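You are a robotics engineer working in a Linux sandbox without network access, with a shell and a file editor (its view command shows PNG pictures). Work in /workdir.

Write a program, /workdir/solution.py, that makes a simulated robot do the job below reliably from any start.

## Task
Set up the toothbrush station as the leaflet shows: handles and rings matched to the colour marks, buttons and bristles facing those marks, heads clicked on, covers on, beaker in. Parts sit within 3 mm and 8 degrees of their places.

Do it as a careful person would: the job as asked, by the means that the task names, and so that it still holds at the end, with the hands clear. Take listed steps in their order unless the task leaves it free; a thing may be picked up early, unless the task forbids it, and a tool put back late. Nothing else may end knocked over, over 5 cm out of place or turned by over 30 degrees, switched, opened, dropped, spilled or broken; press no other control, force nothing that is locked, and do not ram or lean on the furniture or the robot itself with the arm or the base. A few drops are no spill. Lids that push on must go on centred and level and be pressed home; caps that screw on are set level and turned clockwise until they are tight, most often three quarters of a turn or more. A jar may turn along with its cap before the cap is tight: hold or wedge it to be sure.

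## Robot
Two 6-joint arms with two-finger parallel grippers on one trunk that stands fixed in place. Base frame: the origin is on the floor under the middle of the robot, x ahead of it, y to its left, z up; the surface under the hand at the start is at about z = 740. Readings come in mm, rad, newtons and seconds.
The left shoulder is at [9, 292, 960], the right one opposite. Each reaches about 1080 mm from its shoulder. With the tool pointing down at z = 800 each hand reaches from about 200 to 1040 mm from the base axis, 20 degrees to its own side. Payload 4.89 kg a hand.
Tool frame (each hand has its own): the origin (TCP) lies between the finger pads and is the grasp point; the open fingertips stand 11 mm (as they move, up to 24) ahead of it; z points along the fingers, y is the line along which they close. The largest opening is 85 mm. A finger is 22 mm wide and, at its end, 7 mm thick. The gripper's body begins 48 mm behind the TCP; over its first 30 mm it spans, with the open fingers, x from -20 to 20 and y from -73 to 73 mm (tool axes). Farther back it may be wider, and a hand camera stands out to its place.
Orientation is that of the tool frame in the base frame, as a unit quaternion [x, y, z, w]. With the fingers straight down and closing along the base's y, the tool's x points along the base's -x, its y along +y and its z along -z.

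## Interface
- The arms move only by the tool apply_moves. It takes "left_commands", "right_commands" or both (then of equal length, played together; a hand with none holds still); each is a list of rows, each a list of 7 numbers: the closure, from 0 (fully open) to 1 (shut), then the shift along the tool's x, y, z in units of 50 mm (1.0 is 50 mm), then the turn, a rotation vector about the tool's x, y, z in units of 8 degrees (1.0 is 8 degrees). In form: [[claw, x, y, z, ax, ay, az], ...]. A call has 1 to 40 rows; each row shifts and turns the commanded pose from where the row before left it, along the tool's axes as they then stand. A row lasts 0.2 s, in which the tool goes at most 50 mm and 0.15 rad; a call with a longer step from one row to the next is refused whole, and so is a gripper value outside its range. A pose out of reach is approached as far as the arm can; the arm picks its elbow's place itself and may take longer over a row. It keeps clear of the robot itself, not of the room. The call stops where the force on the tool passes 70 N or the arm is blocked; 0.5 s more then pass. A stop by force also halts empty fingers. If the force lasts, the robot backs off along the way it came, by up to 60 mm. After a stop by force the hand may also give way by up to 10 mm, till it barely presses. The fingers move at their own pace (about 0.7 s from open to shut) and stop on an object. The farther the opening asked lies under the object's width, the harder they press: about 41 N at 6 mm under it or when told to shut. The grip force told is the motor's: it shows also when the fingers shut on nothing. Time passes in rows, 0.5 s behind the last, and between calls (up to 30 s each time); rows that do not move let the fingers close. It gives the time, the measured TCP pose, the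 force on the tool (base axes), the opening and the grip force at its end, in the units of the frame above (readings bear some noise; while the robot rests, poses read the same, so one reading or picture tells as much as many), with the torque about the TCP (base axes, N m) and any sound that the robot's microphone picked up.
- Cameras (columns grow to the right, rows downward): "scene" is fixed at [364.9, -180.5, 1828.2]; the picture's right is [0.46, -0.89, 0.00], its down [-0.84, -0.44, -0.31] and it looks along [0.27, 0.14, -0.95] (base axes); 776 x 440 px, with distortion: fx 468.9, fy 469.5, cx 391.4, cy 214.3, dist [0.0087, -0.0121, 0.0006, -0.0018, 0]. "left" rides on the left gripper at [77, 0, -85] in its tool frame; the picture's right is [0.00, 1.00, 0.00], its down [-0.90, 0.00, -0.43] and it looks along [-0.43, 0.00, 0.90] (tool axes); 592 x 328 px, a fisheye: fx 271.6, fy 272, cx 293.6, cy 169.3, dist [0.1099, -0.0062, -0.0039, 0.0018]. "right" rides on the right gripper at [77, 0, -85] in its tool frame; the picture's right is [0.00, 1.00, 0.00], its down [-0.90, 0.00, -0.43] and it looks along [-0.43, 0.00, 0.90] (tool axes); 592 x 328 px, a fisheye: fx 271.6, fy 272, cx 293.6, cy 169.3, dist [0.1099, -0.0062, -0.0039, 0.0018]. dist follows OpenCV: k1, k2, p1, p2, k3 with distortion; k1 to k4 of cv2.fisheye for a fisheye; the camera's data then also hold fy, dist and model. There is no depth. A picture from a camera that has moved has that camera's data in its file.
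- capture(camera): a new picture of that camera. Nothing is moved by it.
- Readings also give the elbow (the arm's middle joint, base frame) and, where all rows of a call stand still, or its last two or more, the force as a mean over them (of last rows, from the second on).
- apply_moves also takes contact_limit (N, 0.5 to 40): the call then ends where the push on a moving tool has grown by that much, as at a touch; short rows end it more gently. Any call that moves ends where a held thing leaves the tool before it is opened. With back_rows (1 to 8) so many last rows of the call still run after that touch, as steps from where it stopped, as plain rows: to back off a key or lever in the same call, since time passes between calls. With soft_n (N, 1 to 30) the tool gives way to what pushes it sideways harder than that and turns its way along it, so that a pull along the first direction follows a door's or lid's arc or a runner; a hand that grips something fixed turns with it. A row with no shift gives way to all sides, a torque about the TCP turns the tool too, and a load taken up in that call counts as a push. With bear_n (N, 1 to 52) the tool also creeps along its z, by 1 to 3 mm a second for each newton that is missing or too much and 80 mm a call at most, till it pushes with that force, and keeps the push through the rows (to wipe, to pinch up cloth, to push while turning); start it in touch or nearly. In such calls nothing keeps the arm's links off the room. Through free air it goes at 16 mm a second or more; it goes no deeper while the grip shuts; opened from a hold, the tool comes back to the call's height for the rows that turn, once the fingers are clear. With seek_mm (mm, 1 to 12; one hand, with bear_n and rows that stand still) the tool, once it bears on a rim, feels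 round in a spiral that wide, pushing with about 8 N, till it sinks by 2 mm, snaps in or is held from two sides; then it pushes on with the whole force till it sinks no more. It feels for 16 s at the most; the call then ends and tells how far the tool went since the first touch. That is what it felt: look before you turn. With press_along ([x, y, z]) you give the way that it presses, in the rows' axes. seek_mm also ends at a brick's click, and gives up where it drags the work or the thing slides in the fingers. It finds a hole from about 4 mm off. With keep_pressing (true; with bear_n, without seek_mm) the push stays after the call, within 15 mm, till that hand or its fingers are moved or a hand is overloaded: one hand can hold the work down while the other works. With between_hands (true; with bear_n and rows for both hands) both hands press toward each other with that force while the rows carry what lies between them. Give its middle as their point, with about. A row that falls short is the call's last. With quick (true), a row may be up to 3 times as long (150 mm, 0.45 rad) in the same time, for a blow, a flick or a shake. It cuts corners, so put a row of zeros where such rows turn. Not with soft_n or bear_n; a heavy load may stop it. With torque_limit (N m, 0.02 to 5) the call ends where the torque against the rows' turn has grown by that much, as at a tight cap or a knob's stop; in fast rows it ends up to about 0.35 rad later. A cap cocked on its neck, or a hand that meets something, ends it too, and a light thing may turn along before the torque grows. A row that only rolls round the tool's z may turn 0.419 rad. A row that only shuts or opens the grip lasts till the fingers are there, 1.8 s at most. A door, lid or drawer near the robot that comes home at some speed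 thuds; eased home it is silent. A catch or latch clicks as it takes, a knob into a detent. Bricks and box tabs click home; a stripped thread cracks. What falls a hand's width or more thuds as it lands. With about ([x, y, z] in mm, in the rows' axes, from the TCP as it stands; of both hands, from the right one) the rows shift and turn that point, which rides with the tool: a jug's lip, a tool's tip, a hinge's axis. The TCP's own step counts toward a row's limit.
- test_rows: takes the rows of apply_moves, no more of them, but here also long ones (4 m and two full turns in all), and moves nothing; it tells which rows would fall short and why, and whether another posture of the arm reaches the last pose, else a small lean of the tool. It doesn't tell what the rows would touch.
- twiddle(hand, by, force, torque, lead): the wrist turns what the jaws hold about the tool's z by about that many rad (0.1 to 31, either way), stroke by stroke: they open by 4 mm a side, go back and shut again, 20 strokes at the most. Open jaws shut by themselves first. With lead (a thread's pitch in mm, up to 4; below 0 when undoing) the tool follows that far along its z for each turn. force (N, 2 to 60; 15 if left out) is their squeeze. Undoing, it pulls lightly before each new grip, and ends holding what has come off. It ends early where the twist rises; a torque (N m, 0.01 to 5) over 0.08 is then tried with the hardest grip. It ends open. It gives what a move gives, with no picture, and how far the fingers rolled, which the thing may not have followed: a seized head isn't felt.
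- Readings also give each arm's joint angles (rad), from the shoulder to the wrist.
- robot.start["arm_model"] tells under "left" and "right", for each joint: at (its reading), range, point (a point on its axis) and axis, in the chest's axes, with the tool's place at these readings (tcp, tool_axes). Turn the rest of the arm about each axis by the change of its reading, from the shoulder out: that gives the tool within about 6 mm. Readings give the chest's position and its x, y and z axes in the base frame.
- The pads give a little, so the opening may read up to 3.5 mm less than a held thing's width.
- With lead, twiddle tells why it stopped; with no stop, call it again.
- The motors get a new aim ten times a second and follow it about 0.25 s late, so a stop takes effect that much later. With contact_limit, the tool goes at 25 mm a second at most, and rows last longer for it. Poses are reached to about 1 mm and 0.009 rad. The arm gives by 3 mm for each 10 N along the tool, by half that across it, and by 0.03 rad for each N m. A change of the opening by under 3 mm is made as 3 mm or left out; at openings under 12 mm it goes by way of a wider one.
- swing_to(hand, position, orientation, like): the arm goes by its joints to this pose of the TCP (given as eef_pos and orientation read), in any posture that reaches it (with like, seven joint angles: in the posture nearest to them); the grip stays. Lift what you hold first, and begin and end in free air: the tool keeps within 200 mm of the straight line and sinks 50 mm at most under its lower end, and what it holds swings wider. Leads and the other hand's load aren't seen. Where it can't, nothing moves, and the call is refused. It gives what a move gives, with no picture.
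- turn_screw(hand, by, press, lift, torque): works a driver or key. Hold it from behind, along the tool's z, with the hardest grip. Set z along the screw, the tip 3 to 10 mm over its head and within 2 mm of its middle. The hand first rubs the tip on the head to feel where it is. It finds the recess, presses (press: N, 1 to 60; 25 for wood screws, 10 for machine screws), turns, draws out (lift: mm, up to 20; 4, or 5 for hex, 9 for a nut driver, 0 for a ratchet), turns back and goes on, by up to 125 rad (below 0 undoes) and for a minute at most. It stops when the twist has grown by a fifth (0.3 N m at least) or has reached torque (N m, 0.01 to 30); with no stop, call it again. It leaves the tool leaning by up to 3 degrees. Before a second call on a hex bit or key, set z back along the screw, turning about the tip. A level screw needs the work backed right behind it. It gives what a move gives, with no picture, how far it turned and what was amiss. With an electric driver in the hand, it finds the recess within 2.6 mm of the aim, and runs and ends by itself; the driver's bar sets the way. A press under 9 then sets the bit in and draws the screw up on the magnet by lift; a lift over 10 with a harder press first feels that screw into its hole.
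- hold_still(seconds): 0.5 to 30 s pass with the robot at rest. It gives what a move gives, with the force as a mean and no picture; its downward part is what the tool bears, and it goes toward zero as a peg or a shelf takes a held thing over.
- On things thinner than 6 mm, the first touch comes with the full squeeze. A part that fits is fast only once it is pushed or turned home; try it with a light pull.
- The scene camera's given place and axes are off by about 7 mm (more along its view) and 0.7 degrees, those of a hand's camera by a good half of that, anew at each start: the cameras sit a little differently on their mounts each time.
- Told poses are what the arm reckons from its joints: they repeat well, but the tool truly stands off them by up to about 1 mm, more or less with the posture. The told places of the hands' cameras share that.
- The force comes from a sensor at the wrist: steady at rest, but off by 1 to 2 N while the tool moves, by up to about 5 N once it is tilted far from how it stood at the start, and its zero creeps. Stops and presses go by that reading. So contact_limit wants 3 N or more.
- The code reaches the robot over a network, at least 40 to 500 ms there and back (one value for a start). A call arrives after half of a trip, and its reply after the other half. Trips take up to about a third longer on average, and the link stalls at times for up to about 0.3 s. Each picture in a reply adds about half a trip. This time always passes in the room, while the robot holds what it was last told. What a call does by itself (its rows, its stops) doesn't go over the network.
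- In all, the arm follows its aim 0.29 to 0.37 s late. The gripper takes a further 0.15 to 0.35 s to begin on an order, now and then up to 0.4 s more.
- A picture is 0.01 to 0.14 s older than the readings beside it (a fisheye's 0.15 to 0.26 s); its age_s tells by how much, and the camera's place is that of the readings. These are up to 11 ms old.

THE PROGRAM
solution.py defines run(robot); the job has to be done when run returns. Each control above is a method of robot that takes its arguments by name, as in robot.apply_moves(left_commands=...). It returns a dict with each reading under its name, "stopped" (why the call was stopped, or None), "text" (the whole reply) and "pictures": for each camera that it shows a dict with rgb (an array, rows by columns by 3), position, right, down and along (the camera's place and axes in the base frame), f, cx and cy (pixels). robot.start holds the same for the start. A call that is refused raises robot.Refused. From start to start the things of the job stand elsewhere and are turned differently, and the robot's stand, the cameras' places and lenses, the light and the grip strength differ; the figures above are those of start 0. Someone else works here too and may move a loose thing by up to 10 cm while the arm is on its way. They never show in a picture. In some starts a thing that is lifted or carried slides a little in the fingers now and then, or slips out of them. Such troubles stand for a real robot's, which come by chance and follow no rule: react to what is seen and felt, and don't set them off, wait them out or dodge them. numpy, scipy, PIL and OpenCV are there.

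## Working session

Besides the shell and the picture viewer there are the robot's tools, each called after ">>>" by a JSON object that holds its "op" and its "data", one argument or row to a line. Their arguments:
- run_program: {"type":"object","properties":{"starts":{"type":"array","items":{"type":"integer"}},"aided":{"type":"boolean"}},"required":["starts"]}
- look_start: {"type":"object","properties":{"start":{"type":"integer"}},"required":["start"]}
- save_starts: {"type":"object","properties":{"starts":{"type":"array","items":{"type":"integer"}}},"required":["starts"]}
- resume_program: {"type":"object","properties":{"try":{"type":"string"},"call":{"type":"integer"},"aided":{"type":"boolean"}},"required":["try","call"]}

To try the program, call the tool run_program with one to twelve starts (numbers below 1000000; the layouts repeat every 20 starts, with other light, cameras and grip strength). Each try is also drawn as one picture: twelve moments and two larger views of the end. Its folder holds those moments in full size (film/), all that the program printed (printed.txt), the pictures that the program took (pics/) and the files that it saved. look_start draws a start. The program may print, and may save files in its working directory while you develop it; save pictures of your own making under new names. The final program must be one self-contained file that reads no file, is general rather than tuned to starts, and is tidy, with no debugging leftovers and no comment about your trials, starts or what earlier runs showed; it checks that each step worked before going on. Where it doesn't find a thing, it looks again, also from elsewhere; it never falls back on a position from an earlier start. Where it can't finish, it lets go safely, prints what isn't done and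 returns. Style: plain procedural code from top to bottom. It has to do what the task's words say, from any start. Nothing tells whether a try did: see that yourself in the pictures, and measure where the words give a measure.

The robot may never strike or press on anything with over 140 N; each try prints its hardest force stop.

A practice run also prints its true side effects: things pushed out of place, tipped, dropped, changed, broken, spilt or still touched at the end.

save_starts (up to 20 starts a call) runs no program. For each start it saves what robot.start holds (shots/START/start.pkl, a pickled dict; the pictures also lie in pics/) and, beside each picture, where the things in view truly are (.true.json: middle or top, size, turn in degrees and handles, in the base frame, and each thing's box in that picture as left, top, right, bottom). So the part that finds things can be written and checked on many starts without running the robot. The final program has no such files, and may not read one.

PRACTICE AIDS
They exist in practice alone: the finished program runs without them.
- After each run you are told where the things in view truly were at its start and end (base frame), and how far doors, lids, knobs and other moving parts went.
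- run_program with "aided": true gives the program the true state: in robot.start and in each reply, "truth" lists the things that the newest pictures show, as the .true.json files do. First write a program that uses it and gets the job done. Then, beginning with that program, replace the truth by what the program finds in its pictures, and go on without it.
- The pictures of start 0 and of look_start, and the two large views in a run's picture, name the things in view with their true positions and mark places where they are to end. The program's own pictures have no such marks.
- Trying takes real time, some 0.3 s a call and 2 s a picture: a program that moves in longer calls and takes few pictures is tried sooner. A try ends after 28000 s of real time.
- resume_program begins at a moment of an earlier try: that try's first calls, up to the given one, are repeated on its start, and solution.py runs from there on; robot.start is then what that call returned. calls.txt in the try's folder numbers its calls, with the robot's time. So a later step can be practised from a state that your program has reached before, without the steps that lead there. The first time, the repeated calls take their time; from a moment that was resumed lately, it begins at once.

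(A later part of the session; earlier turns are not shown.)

```bash
cd /workdir && cat dev/p4_find.py dev/p5_plan.py
```

```text
# ---------------------------------------------------------------- finding things

WORK_AREA = (270.0, 1030.0, -620.0, 680.0)


def area_around(place, radius):
    return place[0] - radius, place[0] + radius + 0.1, place[1] - radius, place[1] + radius + 0.1


def within(area, places):
    return np.all((places >= area[::2]) & (places <= area[1::2]), axis=-1)


def grid_over(area, cell):
    return np.stack(np.meshgrid(np.arange(*area[:2], cell), np.arange(*area[2:], cell), indexing="ij"), axis=-1)


def from_above(views, paint, grid, height):
    """How much the views together see the paint at this height over each cell."""
    points = np.dstack([grid, np.full(grid.shape[:2], TABLE + height)])
    seen, total = 0.0, 1e-6
    for view in views:
        pixels = project(view, points)
        weight = sample(view["free"], pixels) * (300 / np.linalg.norm(points - view["place"], axis=-1)) ** 2
        seen, total = seen + weight * paint_at(view, paint, pixels), total + weight
    return np.float32(seen / total)


def contrast(image, inside, outside):
    return cv2.filter2D(image, -1, inside / inside.sum() - outside / outside.sum(), borderType=cv2.BORDER_REPLICATE)


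def peaks_of(score, most, size=11):
    """The cells at which the score peaks, the highest first."""
    cells = np.argwhere((score == ndimage.maximum_filter(score, size)) & (score > max(0.04, 0.2 * score.max())))
    return sorted(map(tuple, cells), key=lambda cell: -score[cell])[:most]


def best_placings(grid, radius, yaws, score_of, most):
    """The poses in which a pattern scores best. score_of gets the x and y of cells in the pattern's frame."""
    cell = grid[1, 0, 0] - grid[0, 0, 0]
    patch = grid_over(area_around((0, 0), radius // cell * cell), cell)
    best, best_yaws = np.full(grid.shape[:2], -np.inf), np.zeros(grid.shape[:2])
    for yaw in yaws:
        score = score_of(*np.moveaxis(patch @ turn([0, 0, yaw])[:2, :2], -1, 0))
        best, best_yaws = np.maximum(best, score), np.where(score > best, yaw, best_yaws)
    return [upright(grid[peak], best_yaws[peak]) for peak in peaks_of(best, most, len(patch) // 2)]


def best_fixture(views, solid, starts, least):
    """Of the fits from these starts, the one that agrees best with the views; None if it agrees too little."""
    poses = [fit(views, solid, start, (5, 5, 0, 0, 0, 3), (8, 5, 3, 1.5)) for start in starts]
    shares = [agreement(views, solid, pose, 3) - 0.05 * rank for rank, pose in enumerate(poses)]
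    return poses[np.argmax(shares)] if max(shares, default=0) > least else None


def slab(x, y, length, width):
    """The cells on a slab, and those around it."""
    gap = np.maximum(abs(x) - length / 2, abs(y) - width / 2)
    return gap < -2, (gap > 3) & (gap < 12)


def find_base(views, area=WORK_AREA):
    """The base's pose; None if it is not seen."""
    grid = grid_over(area, 4.0)
    white, coloured = (from_above(views, paint, grid, BASE_TOP) for paint in ("white", "coloured"))

    def score_of(x, y):
        top, around = slab(x, y, 300, 90)
        off_socket = np.min([abs(x - socket) for socket in SOCKETS], axis=0)
        top &= (off_socket > 20) | (y > 18)
        return contrast(coloured, (off_socket < 15) & (abs(y + 31) < 7), top) + contrast(white, top, around)

    return best_fixture(views, base_solid([]), best_placings(grid, 172, range(0, 360, 3), score_of, 4), 0.18)


def read_marks(views, base):
    """The colours of the base's marks, in the order of the sockets."""
    spots = placed(base, [[(x + dx, -31, 0) for dx in range(-12, 13, 3)] for x in SOCKETS])[..., :2]
    shares = np.array([from_above(views, colour, spots, BASE_TOP).mean(axis=1) for colour in COLOURS])
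    return [COLOURS[k] for k in linear_sum_assignment(-shares.T)[1]]


def find_rack(views, area=WORK_AREA):
    """The pose of the grey plate that holds the heads; None if it is not seen."""
    grid = grid_over(area, 3.0)
    white, wood, table = (from_above(views, paint, grid, RACK_TOP) for paint in ("white", "wood", "table"))
    grey = np.minimum(white, 0.75) - 0.4 * wood - 0.2 * table

    def score_of(x, y):
        top, around = slab(x, y, 210, 54)
        sides = [around & (y > 27), around & (y < -27), around & (abs(x) > 105)]
        return np.min([contrast(grey, top, side) for side in sides], axis=0)

    return best_fixture(views, RACK, best_placings(grid, 126, range(0, 180, 3), score_of, 4), 0.35)


# For each kind: the heights at which it is looked for, the radii (from, to) that show its paint there,
# and the radii that do not.
SIGNS = {"handle": ((10, 60, 110), (0, 12), (22, 28)), "ring": ((6,), (7, 11), (15, 20)),
         "head": ((25, 40, 55, 66), (0, 3.5), (9, 13)), "cover": ((84,), (0, 11), (16, 20)),
         "beaker": ((10, 45, 78), (0, 25), (40, 46))}


def nearest_views(views, place, most=5):
    """The nearest of the views that show the place."""
    showing = [view for view in views if sample(view["free"], project(view, place[None]))[0] > 0.5]
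    return sorted(showing, key=lambda view: np.linalg.norm(view["place"] - place))[:most]


def find_standing(views, kind, colour, area, ground=0.0):
    """The poses of what may be parts of this kind that stand in the area, so high over the table."""
    heights, inner, outer = SIGNS[kind]
    solid = solid_of(kind, colour)
    paint = solid[1 if kind == "cover" else 0][0]
    grid = grid_over(area, 2.0)
    radii = np.linalg.norm(grid_over(area_around((0, 0), outer[1] // 2 * 2), 2.0), axis=-1)
    inside, outside = ((low <= radii) & (radii <= high) for low, high in (inner, outer))
    layers = [from_above(views, paint, grid, ground + height) for height in heights]
    score = np.mean([contrast(layer, inside, outside) for layer in layers], axis=0)
    found = []
    for peak in peaks_of(score, 5 if colour else 12):
        start = upright(grid[peak], 0, TABLE + ground)
        near = nearest_views(views, middle_of(solid, start))
        if near:
            found.append(fit(near, solid, start, (8, 8, 0, 0, 0, 0), (8, 4, 2, 1)))
    return found


# For each kind as it lies: the length and width of what shows its paint, and the rolls that look different.
SIGNS_LYING = {"handle": (118, 28, (0, 90)), "ring": (10, 22, (0,)), "head": (70, 11, range(0, 360, 60)),
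               "cover": (85, 26, (0,)), "beaker": (82, 54, (0,))}


def fit_lying(views, solid, pose, reaches):
    """The pose in which a lying solid, which may lean on something, lies on its edges in the views."""
    middle = middle_of(solid, pose)
    return fit(views, solid, pose, (5, 5, 3, 8, 3, 6), reaches, upright(middle, heading_of(pose), middle[2]))


def cap_seen(views, pose):
    """How white the views show the whole width of a lying cover's cap."""
    across = placed(pose, UP * 82) + np.outer(range(-9, 10, 3), unit(np.cross(UP, pose[1][:, 2])))
    return np.mean([paint_at(view, "white", project(view, across)).min() for view in views])


def best_lying(views, kind, solid, frame):
    """Of the fits that start with the solid lying along the frame's x, either way round, the one that agrees best."""
    length, _, rolls = SIGNS_LYING[kind]
    off_middle = upright(((length_of(solid) - length) / 2, 0), 0, 0)
    ends = [joined(frame, joined(upright((0, 0), yaw, 0), off_middle)) for yaw in (0, 180)]
    poses = [fit_lying(views, solid, laid(end, solid, roll), (9, 6, 3, 1.5)) for end in ends for roll in rolls]
    shares = [agreement(views, solid, pose, 1.0) + (cap_seen(views, pose) if kind == "cover" else 0) for pose in poses]
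    return fit_lying(views, solid, poses[np.argmax(shares)], (2, 1))


def find_lying(views, kind, colour, area, ground=0.0):
    """The poses of what may be parts of this kind that lie in the area, so high over the table."""
    length, width, _ = SIGNS_LYING[kind]
    solid = solid_of(kind, colour)
    grid = grid_over(area, 2.0)
    paint = solid[1 if kind == "cover" else 0][0]
    seen = from_above(views, paint, grid, ground + width / 2)
    if paint == "white":
        seen *= abs(bulk_over(grid) - ground) < 15

    def score_of(x, y):
        top, around = slab(x, y, length, width)
        sides = [contrast(seen, top, around & (y * side > width / 2)) for side in (1, -1)]
        return np.min(sides, axis=0) + contrast(seen, top, around)

    found = []
    for place, axes in best_placings(grid, length / 2 + 20, range(0, 180, 10), score_of, 5 if colour else 14):
        place = place + UP * (ground + width / 2)
        near = nearest_views(views, place, 4)
        if near:
            found.append(best_lying(near, kind, solid, (place, axes)))
    return found


def best_yaw(views, solid, pose, yaws):
    """Of the fits that start with the solid turned by these yaws, the one that agrees best."""
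    starts = [fit(views, solid, (pose[0], pose[1] @ turn([0, 0, yaw])), (2, 2, 0, 0, 0, 10), (2, 1)) for yaw in yaws]
    best = max(starts, key=lambda start: agreement(views, solid, start, 0.5))
    return fit(views, solid, best, (2, 2, 0, 0, 0, 15), (1.2, 1, 0.7))


def button_seen(views, colour, pose):
    """Over 0 if the views show a handle's white button and bar on its front, or its back blank; under 0 if reversed."""
    total = 0.0
    for view, side in itertools.product(views, (1, -1)):
        facing = -side * unit(view["place"] - placed(pose, [0, 0, 70])) @ pose[1][:, 1]
        spots = [[(x, -14 * side, z) for x in (-9.5, 0, 9.5)] for z in (30, 46, 56, 71, 86, 102)]
        pixels = project(view, placed(pose, spots))
        if facing > 0.15 and sample(view["free"], pixels).min() > 0.5:
            white = np.log(paint_at(view, "white", pixels) + 0.03)
            bar = min(white[1:3, 1]) - max(white[0, 1], white[3, 1], white[1:3, ::2].min())
            button = white[4, 1] - max(white[3, 1], white[5, 1], white[4, ::2].min())
            blank = max(bar, button) < 0.08 and paint_at(view, colour, pixels[[1, 2, 4], 1]).min() > 0.6
            total += side * (-0.3 if blank else np.clip([bar, button], 0, 0.3).sum())
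    return total


def along_bristles(views, pose):
    """The pose of a head, turned to the direction of its bristles in those views that show them from the side."""
    grid = grid_over((-9.0, 9.1, -8.4, -1.9), 0.2)
    points = placed(pose, np.dstack([grid, np.full(grid.shape[:2], 64.2)]))
    slopes = np.zeros(1)
    for view in views:
        if abs(unit(view["place"] - points[45, 16]) @ pose[1][:, 1]) < 0.45:
            pixels = project(view, points)
            grey = sample(view["rgb"], pixels) @ [0.3, 0.55, 0.15]
            across, along = (ndimage.gaussian_filter(grey, 1.5, order=order) for order in ((1, 0), (0, 1)))
            slope = (across + 1j * along) * (ndimage.minimum_filter(sample(view["free"], pixels), 9) > 0.99)
            slopes = np.append(slopes, slope[5:-5, 5:-5])
    angles, yaw = wrap(2 * np.angle(slopes, deg=True)) / 2, 0.0
    for _ in range(8):
        weights = abs(slopes) ** 2 * np.exp(-0.5 * ((angles - yaw) / 15) ** 2)
        yaw = weights @ angles / (weights.sum() + 1e-9)
    return pose[0], pose[1] @ turn([0, 0, yaw])


def with_yaw(views, kind, colour, pose):
    """The pose of a part, with its yaw measured if it is a standing handle or head."""
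    if is_lying(pose):
        return pose
    if kind == "head":
        return best_yaw(views, HEAD, pose, range(0, 360, 24))
    if kind == "handle":
        pose = best_yaw(views, in_any_light(handle_solid(colour)), pose, range(0, 180, 20))
        return pose if button_seen(views, colour, pose) > 0 else (pose[0], pose[1] @ turn([0, 0, 180]))
    return pose


def refined(far_views, close_views, part, pose):
    """The pose of a part, which is roughly known, measured closely."""
    if is_lying(pose):
        return fit_lying(far_views + close_views, in_any_light(part["solid"]), pose, (2, 1, 0.7))
    if part["kind"] in ("handle", "head"):
        pose = fit(far_views + close_views, in_any_light(part["solid"]), pose, (2, 2, 0, 0, 0, 5), (2, 1, 0.7))
    pose = fit(close_views[-2:], in_any_light(part["solid"]), pose, (2, 2, 0, 0, 0, 0), (2, 1, 0.7))
    return along_bristles(close_views, pose) if part["kind"] == "head" else pose


# ---------------------------------------------------------------- obstacles

CELL = 4.0
LEVELS = np.arange(6.0, 270.0, 8.0)


def carve(views, area=WORK_AREA):
    """Notes the space through which the views see the bare table."""
    grid = grid_over(WORK_AREA, CELL)
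    clear = state.setdefault("clear", np.zeros((*grid.shape[:2], len(LEVELS)), np.float32))
    chosen = within(area, grid)
    for view in views:
        bare = cv2.erode(view["maps"]["table"] * view["free"] / 255, np.ones((2, 2), np.uint8))
        for level, height in enumerate(TABLE + LEVELS):
            clear[chosen, level] += sample(bare, project(view, np.insert(grid[chosen], 2, height, axis=1)))


def footprint(points, grid, margin=0.0):
    """The cells of the grid that lie under the points' hull, or within the margin of it."""
    corners = cv2.convexHull(np.float32(points[:, :2]))[:, 0]
    sides = unit(np.roll(corners, -1, axis=0) - corners)[:, ::-1] * [1, -1]
    near = np.all((grid > corners.min(axis=0) - margin) & (grid < corners.max(axis=0) + margin), axis=-1)
    near[near] = (grid[near] @ sides.T - np.sum(sides * corners, axis=1)).max(axis=1) < margin
    return near


def heights_over(grid, ignored=()):
    """How high the things on the table stand over each cell: the known ones, and all that was not seen through."""
    seen_through = state["clear"] > 1.5
    seen_through[..., -1] = True
    unknown = np.where(seen_through[..., 0], 0.0, LEVELS[seen_through.argmax(axis=-1)])
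    for row in range(1, len(unknown)):  # The leaflet leans back from its foot.
        unknown[row] = np.minimum(unknown[row], np.maximum(unknown[row - 1], 30) + 3.5 * CELL)
    cells = np.moveaxis((grid - WORK_AREA[::2]) / CELL, -1, 0)
    heights = ndimage.map_coordinates(ndimage.grey_opening(unknown, 3), cells, order=0, mode="nearest")
    things = [thing for thing in state["things"] if thing["pose"]]
    for thing in things:
        margin = 4 if is_lying(thing["pose"]) else 14
        heights[footprint(placed(thing["pose"], points_of(thing["solid"])), grid, margin)] = 0
    for thing in things:
        if not any(thing is other for other in ignored):
            for _, points in thing["solid"]:
                points = placed(thing["pose"], points)
                under = footprint(points, grid, 0.5)
                heights[under] = np.maximum(heights[under], points[:, 2].max() - TABLE)
    return heights


def bulk_over(places):
    """How high the bulky things, such as the base and the leaflet, stand over these places."""
    heights = ndimage.grey_opening(heights_over(grid_over(WORK_AREA, CELL), loose_parts()), 11)
    cells = np.moveaxis((places[..., :2] - WORK_AREA[::2]) / CELL, -1, 0)
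    return ndimage.map_coordinates(ndimage.grey_dilation(heights, 3), cells, order=0, mode="nearest")


def clearance_near(place, ignored):
    """A function that tells how far a hand in a tool pose near the place stays from all but the ignored things."""
    grid, wide_grid = grid_over(area_around(place, 180), 3.0), grid_over(area_around(place, 550), 5.0)
    free = heights_over(grid, ignored)[..., None] <= np.arange(0.0, 290.0, 3.0)
    field = (ndimage.distance_transform_edt(free) - ndimage.distance_transform_edt(~free)) * 3.0
    tops = TABLE + ndimage.maximum_filter(heights_over(wide_grid, ignored), 23)

    def clearance(hand, tool, opening):
        cloud, arm = gripper_points(opening), arm_points(hand, *tool)
        points = placed(tool, cloud)
        cells = (points - at_height(grid[0, 0], TABLE)).T / 3.0
        from_things = ndimage.map_coordinates(field, cells, order=1, cval=50.0) - 1
        from_table = points[cloud[:, 2] < -10, 2] - TABLE
        under_arm = arm[:, 2] - 58 - ndimage.map_coordinates(tops, (arm[:, :2] - wide_grid[0, 0]).T / 5.0, order=0)
        return min(from_things.min(), from_table.min(), under_arm.min())

    return clearance


def gripper_points(opening):
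    """Points on the outside of the fingers, the gripper's body, the camera and the wrist, in the tool frame."""
    clouds = [cone(*[(z, 42) for z in range(-78, -190, -16)], (-78, 30), (-200, 60), (-240, 75))[::2],
              box(range(45, 101, 11), range(-24, 25, 12), (-62, -85, -110))]
    for block in finger_blocks(opening):
        side = block[:len(block) // 2]
        loop = np.linspace(side, np.roll(side, -1, axis=0), 7).reshape(-1, 3)
        clouds += [loop * [share, 1, 1] for share in (-1, -0.5, 0, 0.5, 1)]
    return np.vstack(clouds)


# ---------------------------------------------------------------- choosing grips

# For each kind: how high over its foot the TCP holds it, its width there, and by how much the fingers squeeze it.
GRIPS = {"handle": (119.0, 27.0, 9.0), "ring": (26.7, 22.0, 4.0), "head": (32.0, 13.0, 13.0),
         "cover": (75.0, 26.0, 4.0), "beaker": (75.0, 57.0, 4.0)}
# Handles and the eight-sided stems of the heads are held by their flats.
GRIP_YAWS = {"handle": range(0, 360, 90), "head": np.arange(22.5, 360, 45)}
# For each kind: how far from its foot it may be held as it lies. The first is the place by which it is stood up.
GRIPS_LYING = {"handle": (65, 45, 85), "ring": (4.5,), "head": (19, 10), "cover": (55, 35, 15, 70), "beaker": (60,)}
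# The pitches of the fingers from which a quarter turn stands a lying part up.
LEANS = (-45, -55)
# For each kind: how high over its place its foot is clear of what takes it.
ENTRY = {"handle": 20.0, "ring": 31.0, "head": 22.0, "cover": 79.0, "beaker": 12.0}


def open_width(kind, width):
    return width + (15 if kind == "head" else 11)


def tool_on(pose, kind, grip):
    """The pose of the tool that holds a part by this grip, whose yaw is meant against the part."""
    sine, cosine = np.sin(np.radians(grip["pitch"])), np.cos(np.radians(grip["pitch"]))
    if "along" not in grip:
        raised = 9 * abs(sine) if kind == "ring" else 0.0
        return joined(pose, (UP * (GRIPS[kind][0] + raised), pointing_down(grip["yaw"], grip["pitch"])))
    axes = pointing_down(heading_of(pose) + grip["yaw"], grip["pitch"])
    spot, tip = placed(pose, UP * grip["along"]), finger_reach(grip["width"])
    lowest = max(spot[2] - min(14, grip["width"] / 2 - 2), TABLE + 1.6)
    return at_height(spot - axes @ [22 * sine * cosine, 0, tip], lowest + tip * cosine + 11 * abs(sine)), axes


def merit_of(hand, tool, lift, room):
    """How good a tool pose is, by its clearance and by how easily the arm reaches it and rises from it."""
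    if not in_reach(hand, *tool) or not in_reach(hand, tool[0] + UP * lift, tool[1]):
        return -np.inf
    _, stretch, roll = posture(hand, at_height(tool[0], TRAVEL_HEIGHT), tool[1])
    return (min(room, 6) * 3 + min(room, 15) * 0.3 - max(0, stretch - 780) * 0.04 - max(0, abs(roll) - 140) * 0.05
            - max(0, -SIDE[hand] * tool[0][1]) * 0.004)


def doubt_about(part, hand, yaw):
    """How much speaks against a hand and a grip's yaw, because they have just failed on this part."""
    return sum(2 + 4 * (abs(wrap(yaw - plan["yaw"])) < 40) for plan in part["failures"][-2:] if plan["hand"] == hand)


def best_of(plans):
    return max([plan for plan in plans if plan["merit"] > -np.inf], key=lambda plan: plan["merit"], default=None)


def plan_move(part, goal, at_goal, hands=tuple(SIDE)):
    """The best way to bring a standing part to the goal pose: a dict with the hand, the grip and the goal, or None."""
    kind = part["kind"]
    room_here = clearance_near(part["pose"][0], [part] if part["slot"] is None else at_goal)
    room_there = clearance_near(goal[0], [part] + at_goal)
    yaws = GRIP_YAWS.get(kind, range(0, 360, 15))
    best = None
    for pitch in (0, 10, -10, 20, -20, 30, -30):
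        ends = []
        for pose, room, lift in ((part["pose"], room_here, 45), (goal, room_there, ENTRY[kind] + 10)):
            merits = {}
            for yaw in yaws:
                width = GRIPS[kind][1] + (4 if kind == "handle" and yaw % 180 else 0)
                tool = tool_on(pose, kind, {"yaw": yaw, "pitch": pitch})
                for hand in hands:
                    clear = room(hand, tool, open_width(kind, width))
                    merits[hand, yaw] = merit_of(hand, tool, lift, clear), clear, width
            ends.append(merits)
        for (hand, yaw), (merit, clear, width) in ends[0].items():
            merit -= doubt_about(part, hand, yaw)
            for last_yaw in [yaw] if kind in GRIP_YAWS else yaws:
                last_merit, last_clear, _ = ends[1][hand, last_yaw]
                total = (merit + last_merit - abs(pitch) * (0.3 if kind == "ring" else 0.15)
                         - abs(np.sin(np.radians(last_yaw))) * 1.5)
                if total > (best["merit"] if best else -np.inf):
                    best = {"merit": total, "hand": hand, "yaw": yaw, "last yaw": last_yaw, "pitch": pitch,
                            "width": width, "clearance": min(clear, last_clear)}
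    return best


def plan_lift(part, pose, hands):
    """The best grip on a part that lies so: a leaning one that can stand it up, or one from above that can move it."""
    kind = part["kind"]
    room = clearance_near(middle_of(part["solid"], pose), [part])
    width = GRIPS[kind][1] + (4 if kind == "handle" and abs(pose[1][2, 1]) > 0.7 else 0)
    slope = np.degrees(np.arcsin(pose[1][2, 2]))
    grips = [(0, lean + slope, GRIPS_LYING[kind][0], 8) for lean in LEANS]
    grips += itertools.product((0, 180), (0, 20, -20), GRIPS_LYING[kind], [0])
    plans = []
    for hand, (yaw, pitch, along, bonus) in itertools.product(hands, grips):
        plan = {"hand": hand, "yaw": yaw, "pitch": pitch, "along": along, "width": width}
        tool = tool_on(pose, kind, plan)
        clear = room(hand, tool, open_width(kind, width))
        merit = merit_of(hand, tool, 45, clear) + bonus - 0.03 * (abs(pitch) + abs(along - GRIPS_LYING[kind][0]))
        plans.append(dict(plan, merit=merit - doubt_about(part, hand, yaw), clearance=clear))
    return best_of(plans)


def plan_push(part, hands):
    """The best way to push a lying part lengthwise, with shut fingers, to where there is room to grip it."""
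    pose, solid = part["pose"], part["solid"]
    middle, half = middle_of(solid, pose), length_of(solid) / 2
    floor = placed(pose, points_of(solid))[:, 2].min()
    room = clearance_near(middle, [part])
    plans = []
    for yaw, distance in itertools.product((0, 180), range(40, 161, 30)):
        heading = heading_of(pose) + yaw
        ahead, aside = turn([0, 0, heading]).T[:2]
        lane = (middle + np.outer(np.linspace(0, half + distance + 8), ahead))[:, :2]
        is_free = within(WORK_AREA, lane).all() and TABLE + heights_over(lane, [part]).max() < floor + 5
        lift = is_free and plan_lift(part, (pose[0] + ahead * distance, pose[1]), SIDE)
        if not lift:
            continue
        for hand, side, pitch, offset in itertools.product(hands, (90, -90), (0, 25, -25), (0, 5, -5)):
            axes = pointing_down(heading + side, pitch)
            tip = at_height(middle - ahead * (half + 22) + aside * offset, floor + 4 + 11 * abs(axes[2, 0]))
            tools = [(tip - axes[:, 2] * finger_reach(0) + ahead * way, axes) for way in (0, distance + 12)]
            merit = min(merit_of(hand, tool, 45, room(hand, tool, 0)) for tool in tools) + lift["merit"]
            merit -= 30 + doubt_about(part, hand, yaw) + 0.04 * distance + 0.1 * abs(pitch) + 0.3 * abs(offset)
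            plans.append({"merit": merit, "hand": hand, "yaw": yaw, "push": tools, "by": ahead * distance})
    return best_of(plans)


def plan_rescue(part, hands):
    """For a lying part: a grip, or a push if the fingers have no room or have just missed it twice."""
    lift, failures = plan_lift(part, part["pose"], hands), part["failures"][-2:]
    hemmed_in = not lift or lift["clearance"] < 0 or sum("along" in plan for plan in failures) == 2
    push_failed = failures and "push" in failures[-1]
    return (hemmed_in and not push_failed and plan_push(part, hands)) or lift


def free_spot(near):
    """A place on the table with room around it."""
    grid = grid_over((440.0, 760.0, -420.0, 480.0), CELL)
    room = ndimage.distance_transform_edt(heights_over(grid) < 3) * CELL
    merit = np.minimum(room, 120) - 0.1 * np.linalg.norm(grid - near[:2], axis=-1)
    return at_height(grid.reshape(-1, 2)[merit.argmax()], TABLE)


def plan_rests(part, plan, held):
    """Poses to put a held part down in, the best first: standing if the grip allows, or lying ready to be stood up."""
    hand, kind, solid = plan["hand"], part["kind"], part["solid"]
    pitch = -np.degrees(np.arctan2(held[1][0, 2], -held[1][2, 2]))
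    stands = abs(pitch) < 55
    rests = []
    for detour, near in enumerate([tool_pose(hand)[0], (560, 330 * SIDE[hand]), (700, 120 * SIDE[hand])]):
        spot = free_spot(near)
        room = clearance_near(spot, [part])
        options = []
        for yaw in range(0, 360, 15):
            axes = pointing_down(yaw, pitch if stands else pitch - 90 * np.sign(pitch)) @ held[1]
            pose = at_height(spot - middle_of(solid, (0, axes)), TABLE - (points_of(solid) @ axes[2]).min()), axes
            tools = [joined(pose, inverse(held))]
            if not stands:
                tools.append(tool_on(pose, kind, dict(plan, yaw=0, pitch=LEANS[1], along=GRIPS_LYING[kind][0])))
            merits = [merit_of(hand, tool, 45, room(hand, tool, plan["width"] + 15)) for tool in tools]
            options.append((sum(merits) - 3 * detour, pose))
        rests.append(max(options, key=lambda option: option[0]))
    return [pose for _, pose in sorted(rests, key=lambda rest: -rest[0])]
```

```bash
cd /workdir && cat dev/p6_look.py
```

```text
# ---------------------------------------------------------------- getting about

def rise(robot, hand, height, **options):
    place, axes = tool_pose(hand)
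    return move(robot, hand, (at_height(place, height), axes), **options)


def park(robot, hand):
    if hand not in state["parked"]:
        if tool_pose(hand)[0][2] < LOOK_HEIGHT - 5:
            rise(robot, hand, TRAVEL_HEIGHT, rest=0)
        move(robot, hand, (np.array([470.0, 530.0 * SIDE[hand], 1080.0]), pointing_down(0)), rest=0)
        state["parked"].add(hand)


def travel(robot, hand, place, axes, hanging=0.0):
    """Brings the tool to a pose from above, with the other arm out of the way. What it holds hangs that far down."""
    park(robot, OTHER[hand])
    state["parked"].discard(hand)
    here, turned = tool_pose(hand)
    height = TRAVEL_HEIGHT if hanging else LOOK_HEIGHT
    goals = [(at_height(here, height), turned)] if here[2] < height - 5 else []
    if hanging:
        way = np.linspace(here, place, 40)[:, None, :2] + rim(0, 35)[::4, :2]
        if heights_over(way).max() > TRAVEL_HEIGHT - hanging - 12 - TABLE:
            nearer = min(here[0], place[0], 700.0)
            goals += [(np.array([nearer, here[1], height]), turned), (np.array([nearer, place[1], height]), axes)]
    if place[2] < height:
        goals.append((at_height(place, height), axes))
    return move(robot, hand, *goals, (place, axes), step=35.0 if hanging else 45.0)


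def look_from(robot, hand, place, axes):
    travel(robot, hand, place, axes)
    if state["opening"][hand] < 85:
        set_fingers(robot, hand, 85.0)
    return look(robot, hand)


def look_around(robot, hand, target, turns, pitch=8, height=LOOK_HEIGHT):
    """Views of the target from several sides."""
    heading = posture(hand, target, FINGERS_DOWN)[0]
    now = lean_and_yaw(hand, *tool_pose(hand))[1] - heading
    return [look_from(robot, hand, *viewing_pose(hand, target, height, heading + yaw, pitch))
            for yaw in (turns if abs(now - turns[0]) <= abs(now - turns[-1]) else turns[::-1])]


# ---------------------------------------------------------------- keeping track of the things

WANTED = ([("handle", colour) for colour in COLOURS] + [("ring", colour) for colour in COLOURS]
          + [("head", None)] * 4 + [("cover", None)] * 4 + [("beaker", None)])
SURE = {"handle": 0.28, "ring": 0.33, "head": 0.3, "cover": 0.35, "beaker": 0.3}
SURE_LYING = {"handle": 0.35, "ring": 0.45, "head": 0.5, "cover": 0.4, "beaker": 0.3}


def new_thing(kind, colour, solid, pose=None):
    """Notes a thing. Its pose is None while it is held or missing; its slot is None until it stands in the base."""
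    state["things"].append({"kind": kind, "colour": colour, "solid": solid, "pose": pose, "slot": None,
                            "home": False, "done": False, "tries": 0, "failures": [], "not at": None})
    return state["things"][-1]


def loose_parts():
    return [thing for thing in state["things"] if thing["kind"] in SURE and thing["slot"] is None]


def is_possible(part, pose):
    """Whether the part could rest in this pose: on something, and not inside another known thing."""
    middle, support = middle_of(part["solid"], pose), TABLE
    for other in state["things"]:
        if other is not part and other["pose"]:
            points = placed(other["pose"], points_of(other["solid"]))
            if footprint(points, middle[None, :2], 2)[0]:
                support = max(support, points[:, 2].max())
    return placed(pose, points_of(part["solid"]))[:, 2].min() - 6 < support < min(middle[2], pose[0][2] + 3)


def is_seen(views, kind, solid, pose):
    return agreement(views, solid, pose, 1.2) > (SURE_LYING if is_lying(pose) else SURE)[kind]


def search(part, views, area, fallen=False):
    """Looks for a standing part in the area, or for one that may have fallen; notes its pose if it is found."""
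    kind, colour, solid, rack = part["kind"], part["colour"], part["solid"], state["rack"]["pose"]
    poses = find_standing(views, kind, colour, area)
    if fallen:
        poses += [pose for ground in (RACK_TOP, BASE_TOP) for pose in find_standing(views, kind, colour, area, ground)]
        poses += [pose for ground in (0.0, BASE_TOP) for pose in find_lying(views, kind, colour, area, ground)]
        if poses and kind in ("head", "cover"):
            middles = np.array([middle_of(solid, pose) for pose in poses])
            poses = list(itertools.compress(poses, TABLE + bulk_over(middles) < middles[:, 2] + 2))
    pegs = [joined(rack, upright((x, 0), 0, RACK_TOP)) for x in PEGS] if kind == "head" and rack else []
    ranked, not_at, part["not at"] = [], part["not at"], None
    for bonus, pose in [(0.25, pose) for pose in pegs] + [(0.0, pose) for pose in poses]:
        near = nearest_views(views, middle_of(solid, pose), 4)
        if near and is_possible(part, pose) and (not_at is None or np.linalg.norm(pose[0] - not_at) > 10):
            ranked.append((agreement(near, solid, pose, 1.2) + bonus, pose, near))
    for _, pose, near in sorted(ranked, key=lambda entry: -entry[0]):
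        pose = with_yaw(near, kind, colour, pose)
        if is_seen(near, kind, solid, pose):
            part.update(pose=pose, slot=None, home=False)
            return True
    return False


def follow(part, views, fallen=False):
    """Checks that a loose part is where it was, or finds it nearby."""
    solid, pose = in_any_light(part["solid"]) if part["colour"] else part["solid"], part["pose"]
    near = nearest_views(views, middle_of(solid, pose))
    if len(near) < 2:
        return False
    if is_lying(pose):
        pose = fit_lying(near, solid, pose, (3, 1.5, 1))
    else:
        pose = fit(near, solid, pose, (3, 3, 0, 0, 0, 0), (3, 1.5, 1))
    if is_seen(near, part["kind"], solid, pose):
        part["pose"] = pose
        return True
    return search(part, views, area_around(pose[0], 130), fallen)


def follow_fixture(fixture, views):
    """Checks that the base or the rack is where it was, or finds it nearby; what stands in it goes along."""
    old = fixture["pose"]
    pose = fit(views, fixture["solid"], old, (3, 3, 0, 0, 0, 1), (3, 1.5, 0.8))
    if agreement(views, fixture["solid"], pose, 1.2) < 0.3:
        finder = find_rack if fixture["kind"] == "rack" else find_base
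        pose = finder(views, area_around(old[0], 280))
        if pose is None or agreement(views, fixture["solid"], pose, 1.5) < 0.3:
            return False
        if fixture["kind"] == "rack" and abs(wrap(yaw_of(pose[1]) - yaw_of(old[1]))) > 90:
            pose = pose[0], pose[1] @ turn([0, 0, 180])
    outline = placed(old, fixture["solid"][0][1])
    for thing in state["things"]:
        if thing["pose"] and thing is not fixture and footprint(outline, thing["pose"][0][None, :2])[0]:
            thing["pose"] = joined(pose, relative(old, thing["pose"]))
    fixture["pose"] = pose
    return True


def survey_views(robot, round_number):
    """Views of the whole table, from other sides in each round."""
    axes = pointing_down((0, 40, -40)[round_number % 3], -10)
    return [look_from(robot, hand, np.array([x, y * SIDE[hand] + 20, 1065.0]), axes) for hand in ("right", "left")
            for x, y in ((480, 140), (480, 490), (650, 380), (650, 40), (800, 130), (800, 430))]


def fingertip_sighting(view):
    """The fingertips as a solid, with a view that is free only along their inner edges."""
    y, z = view["opening"] / 2, finger_reach(view["opening"]) - 1.4
    free = np.zeros_like(view["free"])
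    for side in (-y, y):
        for ends in ([(7, side, z), (-8, side, z)], [(-11, side, z - 4), (-11, side, z - 24)]):
            a, b = project(view, placed(view["tool"], ends))
            across = unit(b - a)[::-1] * [12, -12]
            cv2.fillConvexPoly(free, np.int32([a + across, b + across, b - across, a - across]), 1)
    return dict(view, free=free), [("dark", box((-10.6, 11.4), (side, side * 1.15), (z - 30, z))) for side in (-y, y)]


def measure_mount(hand, views):
    """Measures how the hand's camera sits on its mount, from how its views show the base and the fingertips."""
    base, tips = state["base"], []

    def sightings_of(values):
        mount, pose = state["mount"][hand] + values[6:], nudged(base["pose"], base["pose"], values)
        return ([(shifted(view, mount), base["solid"], pose) for view in views]
                + [(shifted(view, mount), solid, view["tool"]) for view, solid in tips])

    for reaches in ((12, 8, 5, 3, 2, 1), (2.5, 1.5, 1, 1)):
        values = settle(sightings_of, (5, 5, 1, 0, 0, 3, 5, 5, 5, 1, 1, 1), reaches)
        base["pose"] = nudged(base["pose"], base["pose"], values)
        state["mount"][hand] = state["mount"][hand] + values[6:]
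        tips = [fingertip_sighting(mounted(view)) for view in views]
    base["pose"] = upright(base["pose"][0], yaw_of(base["pose"][1]))


def calibrate(robot, hand, views):
    """Looks at the base from all round to calibrate the hand's camera."""
    target = placed(state["base"]["pose"], UP * BASE_TOP)
    more = []
    for yaw, pitch in ((-140, -10), (-70, 15), (0, 28), (70, 15), (140, -10)):
        more += look_around(robot, hand, target, [yaw], pitch, 1020.0)
    measure_mount(hand, [view for view in views if view["hand"] == hand] + more)
    carve([mounted(view) for view in more])


def survey(robot):
    """Finds the base, calibrates both cameras on it, and finds all the parts and obstacles."""
    for round_number in range(3):
        views = survey_views(robot, round_number)
        pose = find_base(views)
        if pose:
            break
    else:
        return False
    state["marks"] = read_marks(views, pose)
    state["base"] = new_thing("base", None, base_solid(state["marks"]), pose)
    for hand in ("left", "right"):
        calibrate(robot, hand, views)
    views = [mounted(view) for view in views]
    carve(views)
    state["rack"] = new_thing("rack", None, RACK, find_rack(views))
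    for kind, colour in WANTED:
        search(new_thing(kind, colour, solid_of(kind, colour)), views, WORK_AREA)
    return True


def look_again(robot, round_number):
    """Surveys the table anew, for the things that are not where they were."""
    views = survey_views(robot, round_number)
    follow_fixture(state["base"], views)
    if not (state["rack"]["pose"] and follow_fixture(state["rack"], views)):
        state["rack"]["pose"] = find_rack(views)
    carve(views)
    for part in loose_parts():
        if part["pose"] and not follow(part, views, fallen=True):
            part["pose"] = None
    for part in loose_parts():
        if not part["pose"]:
            search(part, views, WORK_AREA, fallen=True)


def check_up_on(robot, hand, part):
    """Looks at a loose part from several sides, and at all that stands around it. Returns the views that found it."""
    target = middle_of(part["solid"], part["pose"])
    views = look_around(robot, hand, target, np.array([-55, 0, 55]) + (0, 28, -28)[part["tries"] % 3])
    carve(views, area_around(target, 180))
    if part["kind"] == "head" and state["rack"]["pose"]:
        follow_fixture(state["rack"], views)
    for other in loose_parts():
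        if other is not part and other["pose"] and np.linalg.norm(other["pose"][0] - target) < 200:
            follow(other, views)
    in_doubt = part["slot"] is None and (part["tries"] > 0 or is_lying(part["pose"]))
    part["tries"] += 1
    found = in_doubt and search(part, views, area_around(target, 130), fallen=True)
    if not found and not follow(part, views, fallen=True):
        part.update({"pose": None, "slot": None, "home": False, "not at": part["pose"][0]})
        return []
    part["pose"] = with_yaw(views, part["kind"], part["colour"], part["pose"])
    if part["kind"] == "handle" and not is_lying(part["pose"]):
        target = middle_of(part["solid"], part["pose"])
        heading = posture(hand, target, FINGERS_DOWN)[0]
        faces = sorted((wrap(yaw_of(part["pose"][1]) + side - heading) for side in (90, -90)), key=abs, reverse=True)
        for yaw in (faces[0], faces[1], faces[0] - 35 * np.sign(faces[0]), faces[1] - 35 * np.sign(faces[1])):
            if button_seen(views, part["colour"], part["pose"]) < 0.5:
                views += look_around(robot, hand, target, [np.clip(yaw, -150, 150)], 15)
                part["pose"] = with_yaw(views, "handle", part["colour"], part["pose"])
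    return views
```

```bash
cd /workdir && cat dev/p7_work.py
```

```text
# ---------------------------------------------------------------- picking up and holding

def let_go(robot, part, plan):
    set_fingers(robot, plan["hand"], open_width(part["kind"], plan["width"]))
    state["holding"] = None


def over_top(part):
    """How far the tool has to rise from its grip until the fingertips are over the part's top."""
    if is_lying(part["pose"]):
        return GRIPS[part["kind"]][1]
    return length_of(part["solid"]) - GRIPS[part["kind"]][0] + 24


def pick_up(robot, part, plan, views):
    """Goes down to a part, looking at it on the way, and grips it. Returns its pose in the tool frame."""
    hand, kind, solid = plan["hand"], part["kind"], in_any_light(part["solid"])
    close_views = []
    let_go(robot, part, plan)
    tight = plan["clearance"] < 2
    if tight:
        place, axes = tool_on(part["pose"], kind, plan)
        travel(robot, hand, at_height(place, LOOK_HEIGHT), axes)
    for lift in (over_top(part) + 55, over_top(part) + 10, 0):
        place, axes = tool_on(part["pose"], kind, plan)
        if not close_views and not tight:
            stopped = travel(robot, hand, place + UP * lift, axes)
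        else:
            above = at_height(place, tool_pose(hand)[0][2]), axes
            stopped = move(robot, hand, above, (place + UP * lift, axes), step=5.0, contact_limit=4)
        close_views.append(look(robot, hand))
        pose = refined(views, close_views, part, part["pose"])
        if stopped or agreement(close_views[-1:], solid, pose, 1.0) < 0.25:
            return None
        part["pose"] = pose
    place, axes = tool_on(part["pose"], kind, plan)
    shift, twist = relative(tool_pose(hand), (place, axes))
    if np.linalg.norm(shift[:2]) > 1.3 or np.linalg.norm(turn_of(twist)) > 2:
        move(robot, hand, (place, axes), step=2.0, contact_limit=4)
    width = set_fingers(robot, hand, plan["width"] - GRIPS[kind][2])
    if abs(width - plan["width"]) > (4.5 if "along" in plan else 2.2):
        let_go(robot, part, plan)
        return None
    view = look(robot, hand)
    place, axes = relative(view["tool"], part["pose"])
    pose = fit([view], solid, joined(view["tool"], (place * [1, 0, 1], axes)), (0.3, 0.3, 0, 0, 0, 0), (1.2, 0.7))
    part.update(pose=None, slot=None)
    held = relative(view["tool"], pose)
    state.update(holding=(part, plan, held), held_view=view, snapped=False)
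    return held


def is_holding(hand):
    return state["reading"][hand + "_gripper_width"] > state["opening"][hand] + 1.3


def bristles_stayed(view, earlier, held):
    """Whether two views show the bristles of a held head alike, which means that it has not moved in the hand."""
    pixels = project(view, placed(joined(view["tool"], held), box(range(-5, 6), np.arange(-8, 2.1, 0.5), (64, 68))))
    pixels = pixels[sample(view["free"], pixels) > 0.99]
    if len(pixels) <= 30:
        return False
    return np.corrcoef([sample(one["rgb"], pixels).mean(axis=1) for one in (view, earlier)])[0, 1] > 0.7


def measure_held(view, part, held):
    """The pose of the held part in the tool frame: as it was, unless the view shows that it slid or swung."""
    tool, solid = view["tool"], in_any_light(part["solid"])
    pads = placed(tool, UP * 12), pointing_down(yaw_of(tool[1]))
    known = joined(tool, held)
    slips = [(slide, 0) for slide in (0, -5, 5, 10, 15, 20, 26)] + [(0, swing) for swing in (-12, -5, 5, 12)]
    if part["kind"] == "head" and bristles_stayed(view, state["held_view"], held):
        slips = [(0, 0)]
    state["held_view"] = view
    best, to_beat = known, agreement([view], solid, known, 0.6) * 1.15 + 0.05
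    for slide, swing in slips:
        start = nudged(known, pads, np.array([0, 0, slide, 0, swing, 0.0]))
        pose = fit([view], solid, start, (0, 0.2, 4, 0, 2, 0), (3, 1.5, 0.7), pads)
        share = agreement([view], solid, pose, 0.6)
        if share > to_beat:
            best, to_beat = pose, share
    return relative(tool, best)


# ---------------------------------------------------------------- putting in place

# For each kind, in the leaflet's order: how high its foot ends over the handle's foot (the beaker's: over the table).
LIFTS = {"handle": 0.0, "ring": 118.0, "head": 127.0, "cover": 118.0, "beaker": 22.0}
# For each fit: the heights over its place from which and to which a part is lowered, the heights between which
# it stops once the fit guides it, and the step by which it feels for the fit.
FITS = {"handle": (24, -1.5, -5, 13, 1.2), "ring": (35, -1.5, -5, 5.5, 1.6), "head": (26, 3, 4.5, 18.5, 1.2),
        "cover": (83, 55, 50, 60, 1.2), "cover over ring": (12.5, -1.5, -5, 5, 0.9), "beaker": (16, -1.5, -5, 7.5, 1.6)}
SEARCH = np.array([(0, 0), (1, 0), (-1, 0), (0, 1), (0, -1), (2, 0), (-2, 0),
                   (1, 1), (-1, -1), (1, -1), (-1, 1), (0, 0)], float)


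def stack_of(slot):
    return [thing for thing in state["things"] if thing["slot"] == slot]


def handle_in(slot):
    return next(thing for thing in stack_of(slot) if thing["kind"] == "handle")


def place_for(kind, slot):
    """The pose in which a part is to end, by the base alone."""
    spot = (SEAT, 0, LIFTS[kind]) if kind == "beaker" else (SOCKETS[slot], 0, 14 + LIFTS[kind])
    return joined(state["base"]["pose"], (np.array(spot), np.eye(3)))


def measure_goal(views, kind, slot):
    """The pose in which a part is to end, from close views of its handle, which may lean in the socket."""
    goal = place_for(kind, slot)
    if kind in ("handle", "beaker") or not views:
        return goal
    solid = [(paint, points + UP * LIFTS[thing["kind"]])
             for thing in stack_of(slot) for paint, points in in_any_light(thing["solid"])]
    solid[0] = solid[0][0], np.maximum(solid[0][1], [-99, -99, 30])
    foot = fit(views, solid, place_for("handle", slot), (0.2, 0.2, 0, 1, 1, 0), (2.5, 1.2, 0.6))
    return at_height(placed(foot, UP * (145 if kind == "head" else 127)), goal[0][2]), goal[1]


def tool_for(goal, held, lift, shift=(0.0, 0.0)):
    """The tool pose that holds the part so high over the goal, shifted along and across the fingers."""
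    place, axes = joined(goal, inverse(held))
    across = unit(axes[:, 1] * [1, 1, 0])
    return place + UP * lift + np.cross(UP, across) * shift[0] + across * shift[1], axes


def height_over(goal, hand, held):
    return placed(tool_pose(hand), held[0])[2] - goal[0][2]


def bring_over(robot, part, plan, slot, held):
    """Carries the part to just over its place. Returns that place, if all went well, and its pose in the hand."""
    hand, kind, base = plan["hand"], part["kind"], state["base"]
    spin = turn([0, 0, plan["last yaw"] - plan["yaw"]])
    views = []
    rise(robot, hand, tool_pose(hand)[0][2] + 30, step=8.0, rest=0)
    for _ in range(9):
        off_its_flats = kind == "head" and np.linalg.norm(held[0]) > GRIPS[kind][0] + 11
        if off_its_flats or not is_holding(hand):
            break
        goal = measure_goal(views[1:], kind, slot)
        goal = goal[0], goal[1] @ spin
        if len(views) == 3:
            return goal, held
        if views:
            lift = ENTRY[kind] + (30 if len(views) == 1 else 7)
            move(robot, hand, tool_for(goal, held, lift), step=5.0, contact_limit=5)
        else:
            place, axes = tool_for(goal, held, 0)
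            travel(robot, hand, at_height(place, TRAVEL_HEIGHT), axes, hanging=held[0][2])
        if is_holding(hand):
            view = look(robot, hand)
            held, before = measure_held(view, part, held), base["pose"]
            views.append(without(view, part["solid"], joined(view["tool"], held)))
            if not follow_fixture(base, views[-2:]) or np.linalg.norm(base["pose"][0] - before[0]) > 6:
                views = []
    return None, held


def feel_down(robot, part, hand, goal, held, fit_name):
    """Lowers the part gently, a little further aside each time it meets a rim. Tells whether the fit now guides it."""
    start, aim, lowest, highest, step = FITS[fit_name]
    for shift in SEARCH * step:
        move(robot, hand, tool_for(goal, held, start, shift), step=3.0, contact_limit=5)
        move(robot, hand, tool_for(goal, held, aim, shift), step=1.5, contact_limit=4)
        if is_holding(hand):
            held = measure_held(look(robot, hand), part, held)
        height = height_over(goal, hand, held)
        if lowest < height < highest or state["snapped"]:
            return True, held
        if not is_holding(hand):
            break
        rise(robot, hand, tool_pose(hand)[0][2] + max(3, start - height), step=5.0)
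    return False, held


def lower_into_place(robot, part, hand, goal, held):
    """Tells whether the part could be lowered into its fit. A cover passes the bristles first, and then the ring."""
    if part["kind"] != "cover":
        return feel_down(robot, part, hand, goal, held, part["kind"])
    bristles = goal[0] - 1.5 * state["base"]["pose"][1][:, 1], goal[1]
    guided, held = feel_down(robot, part, hand, bristles, held, "cover")
    if guided:
        move(robot, hand, tool_for(goal, held, 40), step=3.0, contact_limit=5, rest=0)
        _, held = feel_down(robot, part, hand, goal, held, "cover over ring")
    return guided, held


def press(robot, hand, force):
    """Presses straight down, unless the head has snapped home already; tells whether it has."""
    if not state["snapped"]:
        down = (-UP @ tool_pose(hand)[1]).tolist()
        play(robot, hand, [[closure(hand), 0, 0, 0, 0, 0, 0]] * 10, bear_n=force, press_along=down)
    return state["snapped"]


def click_home(robot, part, plan, goal):
    """Pushes a head down until it snaps: by its stem, and if that is not enough, with the fingertips on its top."""
    hand = plan["hand"]
    if press(robot, hand, 28) or press(robot, hand, 35):
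        return
    let_go(robot, part, plan)
    axes = pointing_down(yaw_of(tool_pose(hand)[1]))
    top = goal[0] + UP * (length_of(HEAD) + finger_reach(0))
    rise(robot, hand, top[2] + 25, step=10.0)
    set_fingers(robot, hand, 0)
    move(robot, hand, (top + UP * 25, axes))
    if move(robot, hand, (top + UP * 2, axes), step=2.0, contact_limit=4) and not press(robot, hand, 42):
        press(robot, hand, 52)
    rise(robot, hand, top[2] + 20, step=10.0)


def twist_of(pose):
    """How far a handle or a head in this pose is turned from facing its mark."""
    return yaw_of(relative(state["base"]["pose"], pose)[1])


def true_up(robot, part, hand, slot, held):
    """Turns a gripped part in its place to face its mark.

    A head takes its handle along as far as the socket allows, so once it is home, the two share the error.
    """
    pose = joined(tool_pose(hand), held)
    swing = -twist_of(pose)
    if part["kind"] == "head":
        handle = handle_in(slot)
        if part["home"]:
            swing = (swing - twist_of(handle["pose"])) / 2
        twist = np.clip(twist_of(handle["pose"]) + swing, -SOCKET_PLAY, SOCKET_PLAY)
        handle["pose"] = joined(place_for("handle", slot), upright((0, 0), twist, 0))
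    move(robot, hand, tool_for(upright(pose[0], yaw_of(pose[1]) + swing, pose[0][2]), held, 0))


def inspect(robot, part, hand, goal):
    """Backs off from a part that was let go at the goal, looking at it. Returns its pose; None if it is not there."""
    close_views = [look(robot, hand)]
    for lift in (10, 55):
        rise(robot, hand, max(tool_pose(hand)[0][2] + 10, goal[0][2] + length_of(part["solid"]) + 24 + lift), step=15.0)
        close_views.insert(0, look(robot, hand))
    far_views = look_around(robot, hand, middle_of(part["solid"], goal), (-55, 55))
    views, solid = far_views + close_views, in_any_light(part["solid"])
    lean = 1.5 if part["kind"] == "head" and not part["home"] else 0
    starts = [(goal[0] + UP * lift, goal[1]) for lift in (0, 4.5, 9, 15, 21)]
    poses = [fit(views, solid, start, (1, 1, 3, lean, lean, 0), (3 + lean, 3, 1.5, 0.7)) for start in starts]
    pose = max(poses, key=lambda pose: agreement(views, solid, pose, 1.0))
    if agreement(views, solid, pose, 1.2) < 0.2:
        return None
    pose = refined(far_views, close_views, part, pose)
    if part["kind"] == "handle" and button_seen(views, part["colour"], pose) < -0.25:
        return pose[0], pose[1] @ turn([0, 0, 180])
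    return pose


def put_down(robot, part, plan, held):
    """Puts the held part on a free place of the table."""
    hand = plan["hand"]
    for goal in plan_rests(part, plan, held) if is_holding(hand) else []:
        travel(robot, hand, *tool_for(goal, held, 45), hanging=np.linalg.norm(held[0]))
        if not is_holding(hand):
            break
        held = measure_held(look(robot, hand), part, held)
        move(robot, hand, tool_for(goal, held, 30), tool_for(goal, held, -6), step=2.0, contact_limit=3)
        if height_over(goal, hand, held) < 28 or not is_holding(hand):
            part["pose"] = goal
            break
    let_go(robot, part, plan)
    rise(robot, hand, tool_pose(hand)[0][2] + 30, step=8.0, rest=0)


def push_clear(robot, part, plan):
    """Pushes a lying part along the table, gently, out of where it is hemmed in."""
    hand, ((place, axes), end) = plan["hand"], plan["push"]
    travel(robot, hand, at_height(place, LOOK_HEIGHT), axes)
    set_fingers(robot, hand, 0)
    stopped = move(robot, hand, (place, axes), step=5.0, contact_limit=4)
    if not stopped:
        stopped = move(robot, hand, end, step=4.0, contact_limit=4)
        share = np.linalg.norm(tool_pose(hand)[0] - place) / np.linalg.norm(end[0] - place)
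        part["pose"] = part["pose"][0] + share * plan["by"], part["pose"][1]
        move(robot, hand, (tool_pose(hand)[0] - 5 * unit(plan["by"]), axes), rest=0)
    part["failures"] = part["failures"] + [plan] if stopped else []
    rise(robot, hand, tool_pose(hand)[0][2] + 40, step=8.0, rest=0)


def plan_for(part, slot, hands=tuple(SIDE)):
    if is_lying(part["pose"]):
        return plan_rescue(part, hands)
    return plan_move(part, place_for(part["kind"], slot), stack_of(slot), hands)


def note_result(part, slot, goal, trued):
    """Notes whether a part that was let go in its slot is home, and whether it and its handle face the mark."""
    part["slot"] = slot
    turned = [part, handle_in(slot)] if part["kind"] in GRIP_YAWS else []
    twist = max([abs(twist_of(thing["pose"])) for thing in turned], default=0.0)
    if part["kind"] != "head":
        part["home"] = np.linalg.norm(part["pose"][0] - goal[0]) < 3.5 and twist < 30
    part["done"] = part["home"] and twist < (8 if trued else 5)


def install(robot, part, slot, hand):
    """Stands a fallen part up, brings a part to its place, or sets it right there, and notes how it stands then."""
    views = check_up_on(robot, hand, part)
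    plan = views and plan_for(part, slot, [hand])
    if not plan:
        return
    if "push" in plan:
        push_clear(robot, part, plan)
        return
    kind, goal = part["kind"], place_for(part["kind"], slot)
    stays = part["home"] or (kind == "head" and part["slot"] is not None)  # Pulling at a head would lift its handle.
    held = pick_up(robot, part, plan, views)
    if not held:
        part["failures"].append(plan)
        return
    if "along" in plan:
        put_down(robot, part, plan, held)
        return
    if stays:
        true_up(robot, part, hand, slot, held)
    else:
        goal, held = bring_over(robot, part, plan, slot, held)
        guided, held = lower_into_place(robot, part, hand, goal, held) if goal else (False, held)
        if not guided:
            part["failures"].append(plan)
            put_down(robot, part, plan, held)
            return
    if kind == "head" and not part["home"]:
        click_home(robot, part, plan, goal)
        part["home"] = state["snapped"]
    let_go(robot, part, plan)
    part["pose"] = inspect(robot, part, hand, goal)
    if part["pose"]:
        note_result(part, slot, goal, stays)


# ---------------------------------------------------------------- the job

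def open_slots(kind):
    slots = [len(SOCKETS)] if kind == "beaker" else range(len(SOCKETS))
    return [slot for slot in slots if not any(thing["kind"] == kind and thing["done"] for thing in stack_of(slot))]


def next_job(kind, most_tries):
    """Of the parts of this kind and the places open for them: a part, its slot and the hand for it."""
    jobs = []
    for slot in open_slots(kind):
        parts = [thing for thing in stack_of(slot) if thing["kind"] == kind] or [
            thing for thing in stack_of(None) if thing["kind"] == kind and thing["pose"]
            and (thing["colour"] is None or thing["colour"] == state["marks"][slot])]
        plans = [(plan_for(part, slot), part, slot) for part in parts if part["tries"] < most_tries]
        plans = [(plan["merit"] - 10 * part["tries"], plan, part, slot) for plan, part, slot in plans if plan]
        if plans:
            jobs.append(max(plans, key=lambda job: job[0]))
    if not jobs:
        return None
    _, plan, part, slot = (max if kind in ("handle", "ring") else min)(jobs, key=lambda job: job[0])
    return part, slot, plan["hand"]


def do_step(robot, kind):
    """Puts all the parts of one kind in place; tells whether that worked."""
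    for round_number in range(12):
        if round_number:
            look_again(robot, round_number - 1)
        while job := next_job(kind, 3 * round_number + 4):
            install(robot, *job)
        if not open_slots(kind):
            return True
    return False


def set_up_station(robot):
    if survey(robot):
        for kind in LIFTS:
            if not do_step(robot, kind):
                return


def clear_hands(robot):
    if state["holding"]:
        put_down(robot, *state["holding"])
    for hand in SIDE:
        park(robot, hand)


def run(robot):
    start_up(robot)
    for stage in (set_up_station, clear_hands):
        try:
            stage(robot)
        except robot.Refused as refusal:
            print(f"The robot refused a move: {refusal}")
    for kind in LIFTS:
        if open_slots(kind):
            print(f"Not done: {len(open_slots(kind))} {kind}(s) not in place.")
```

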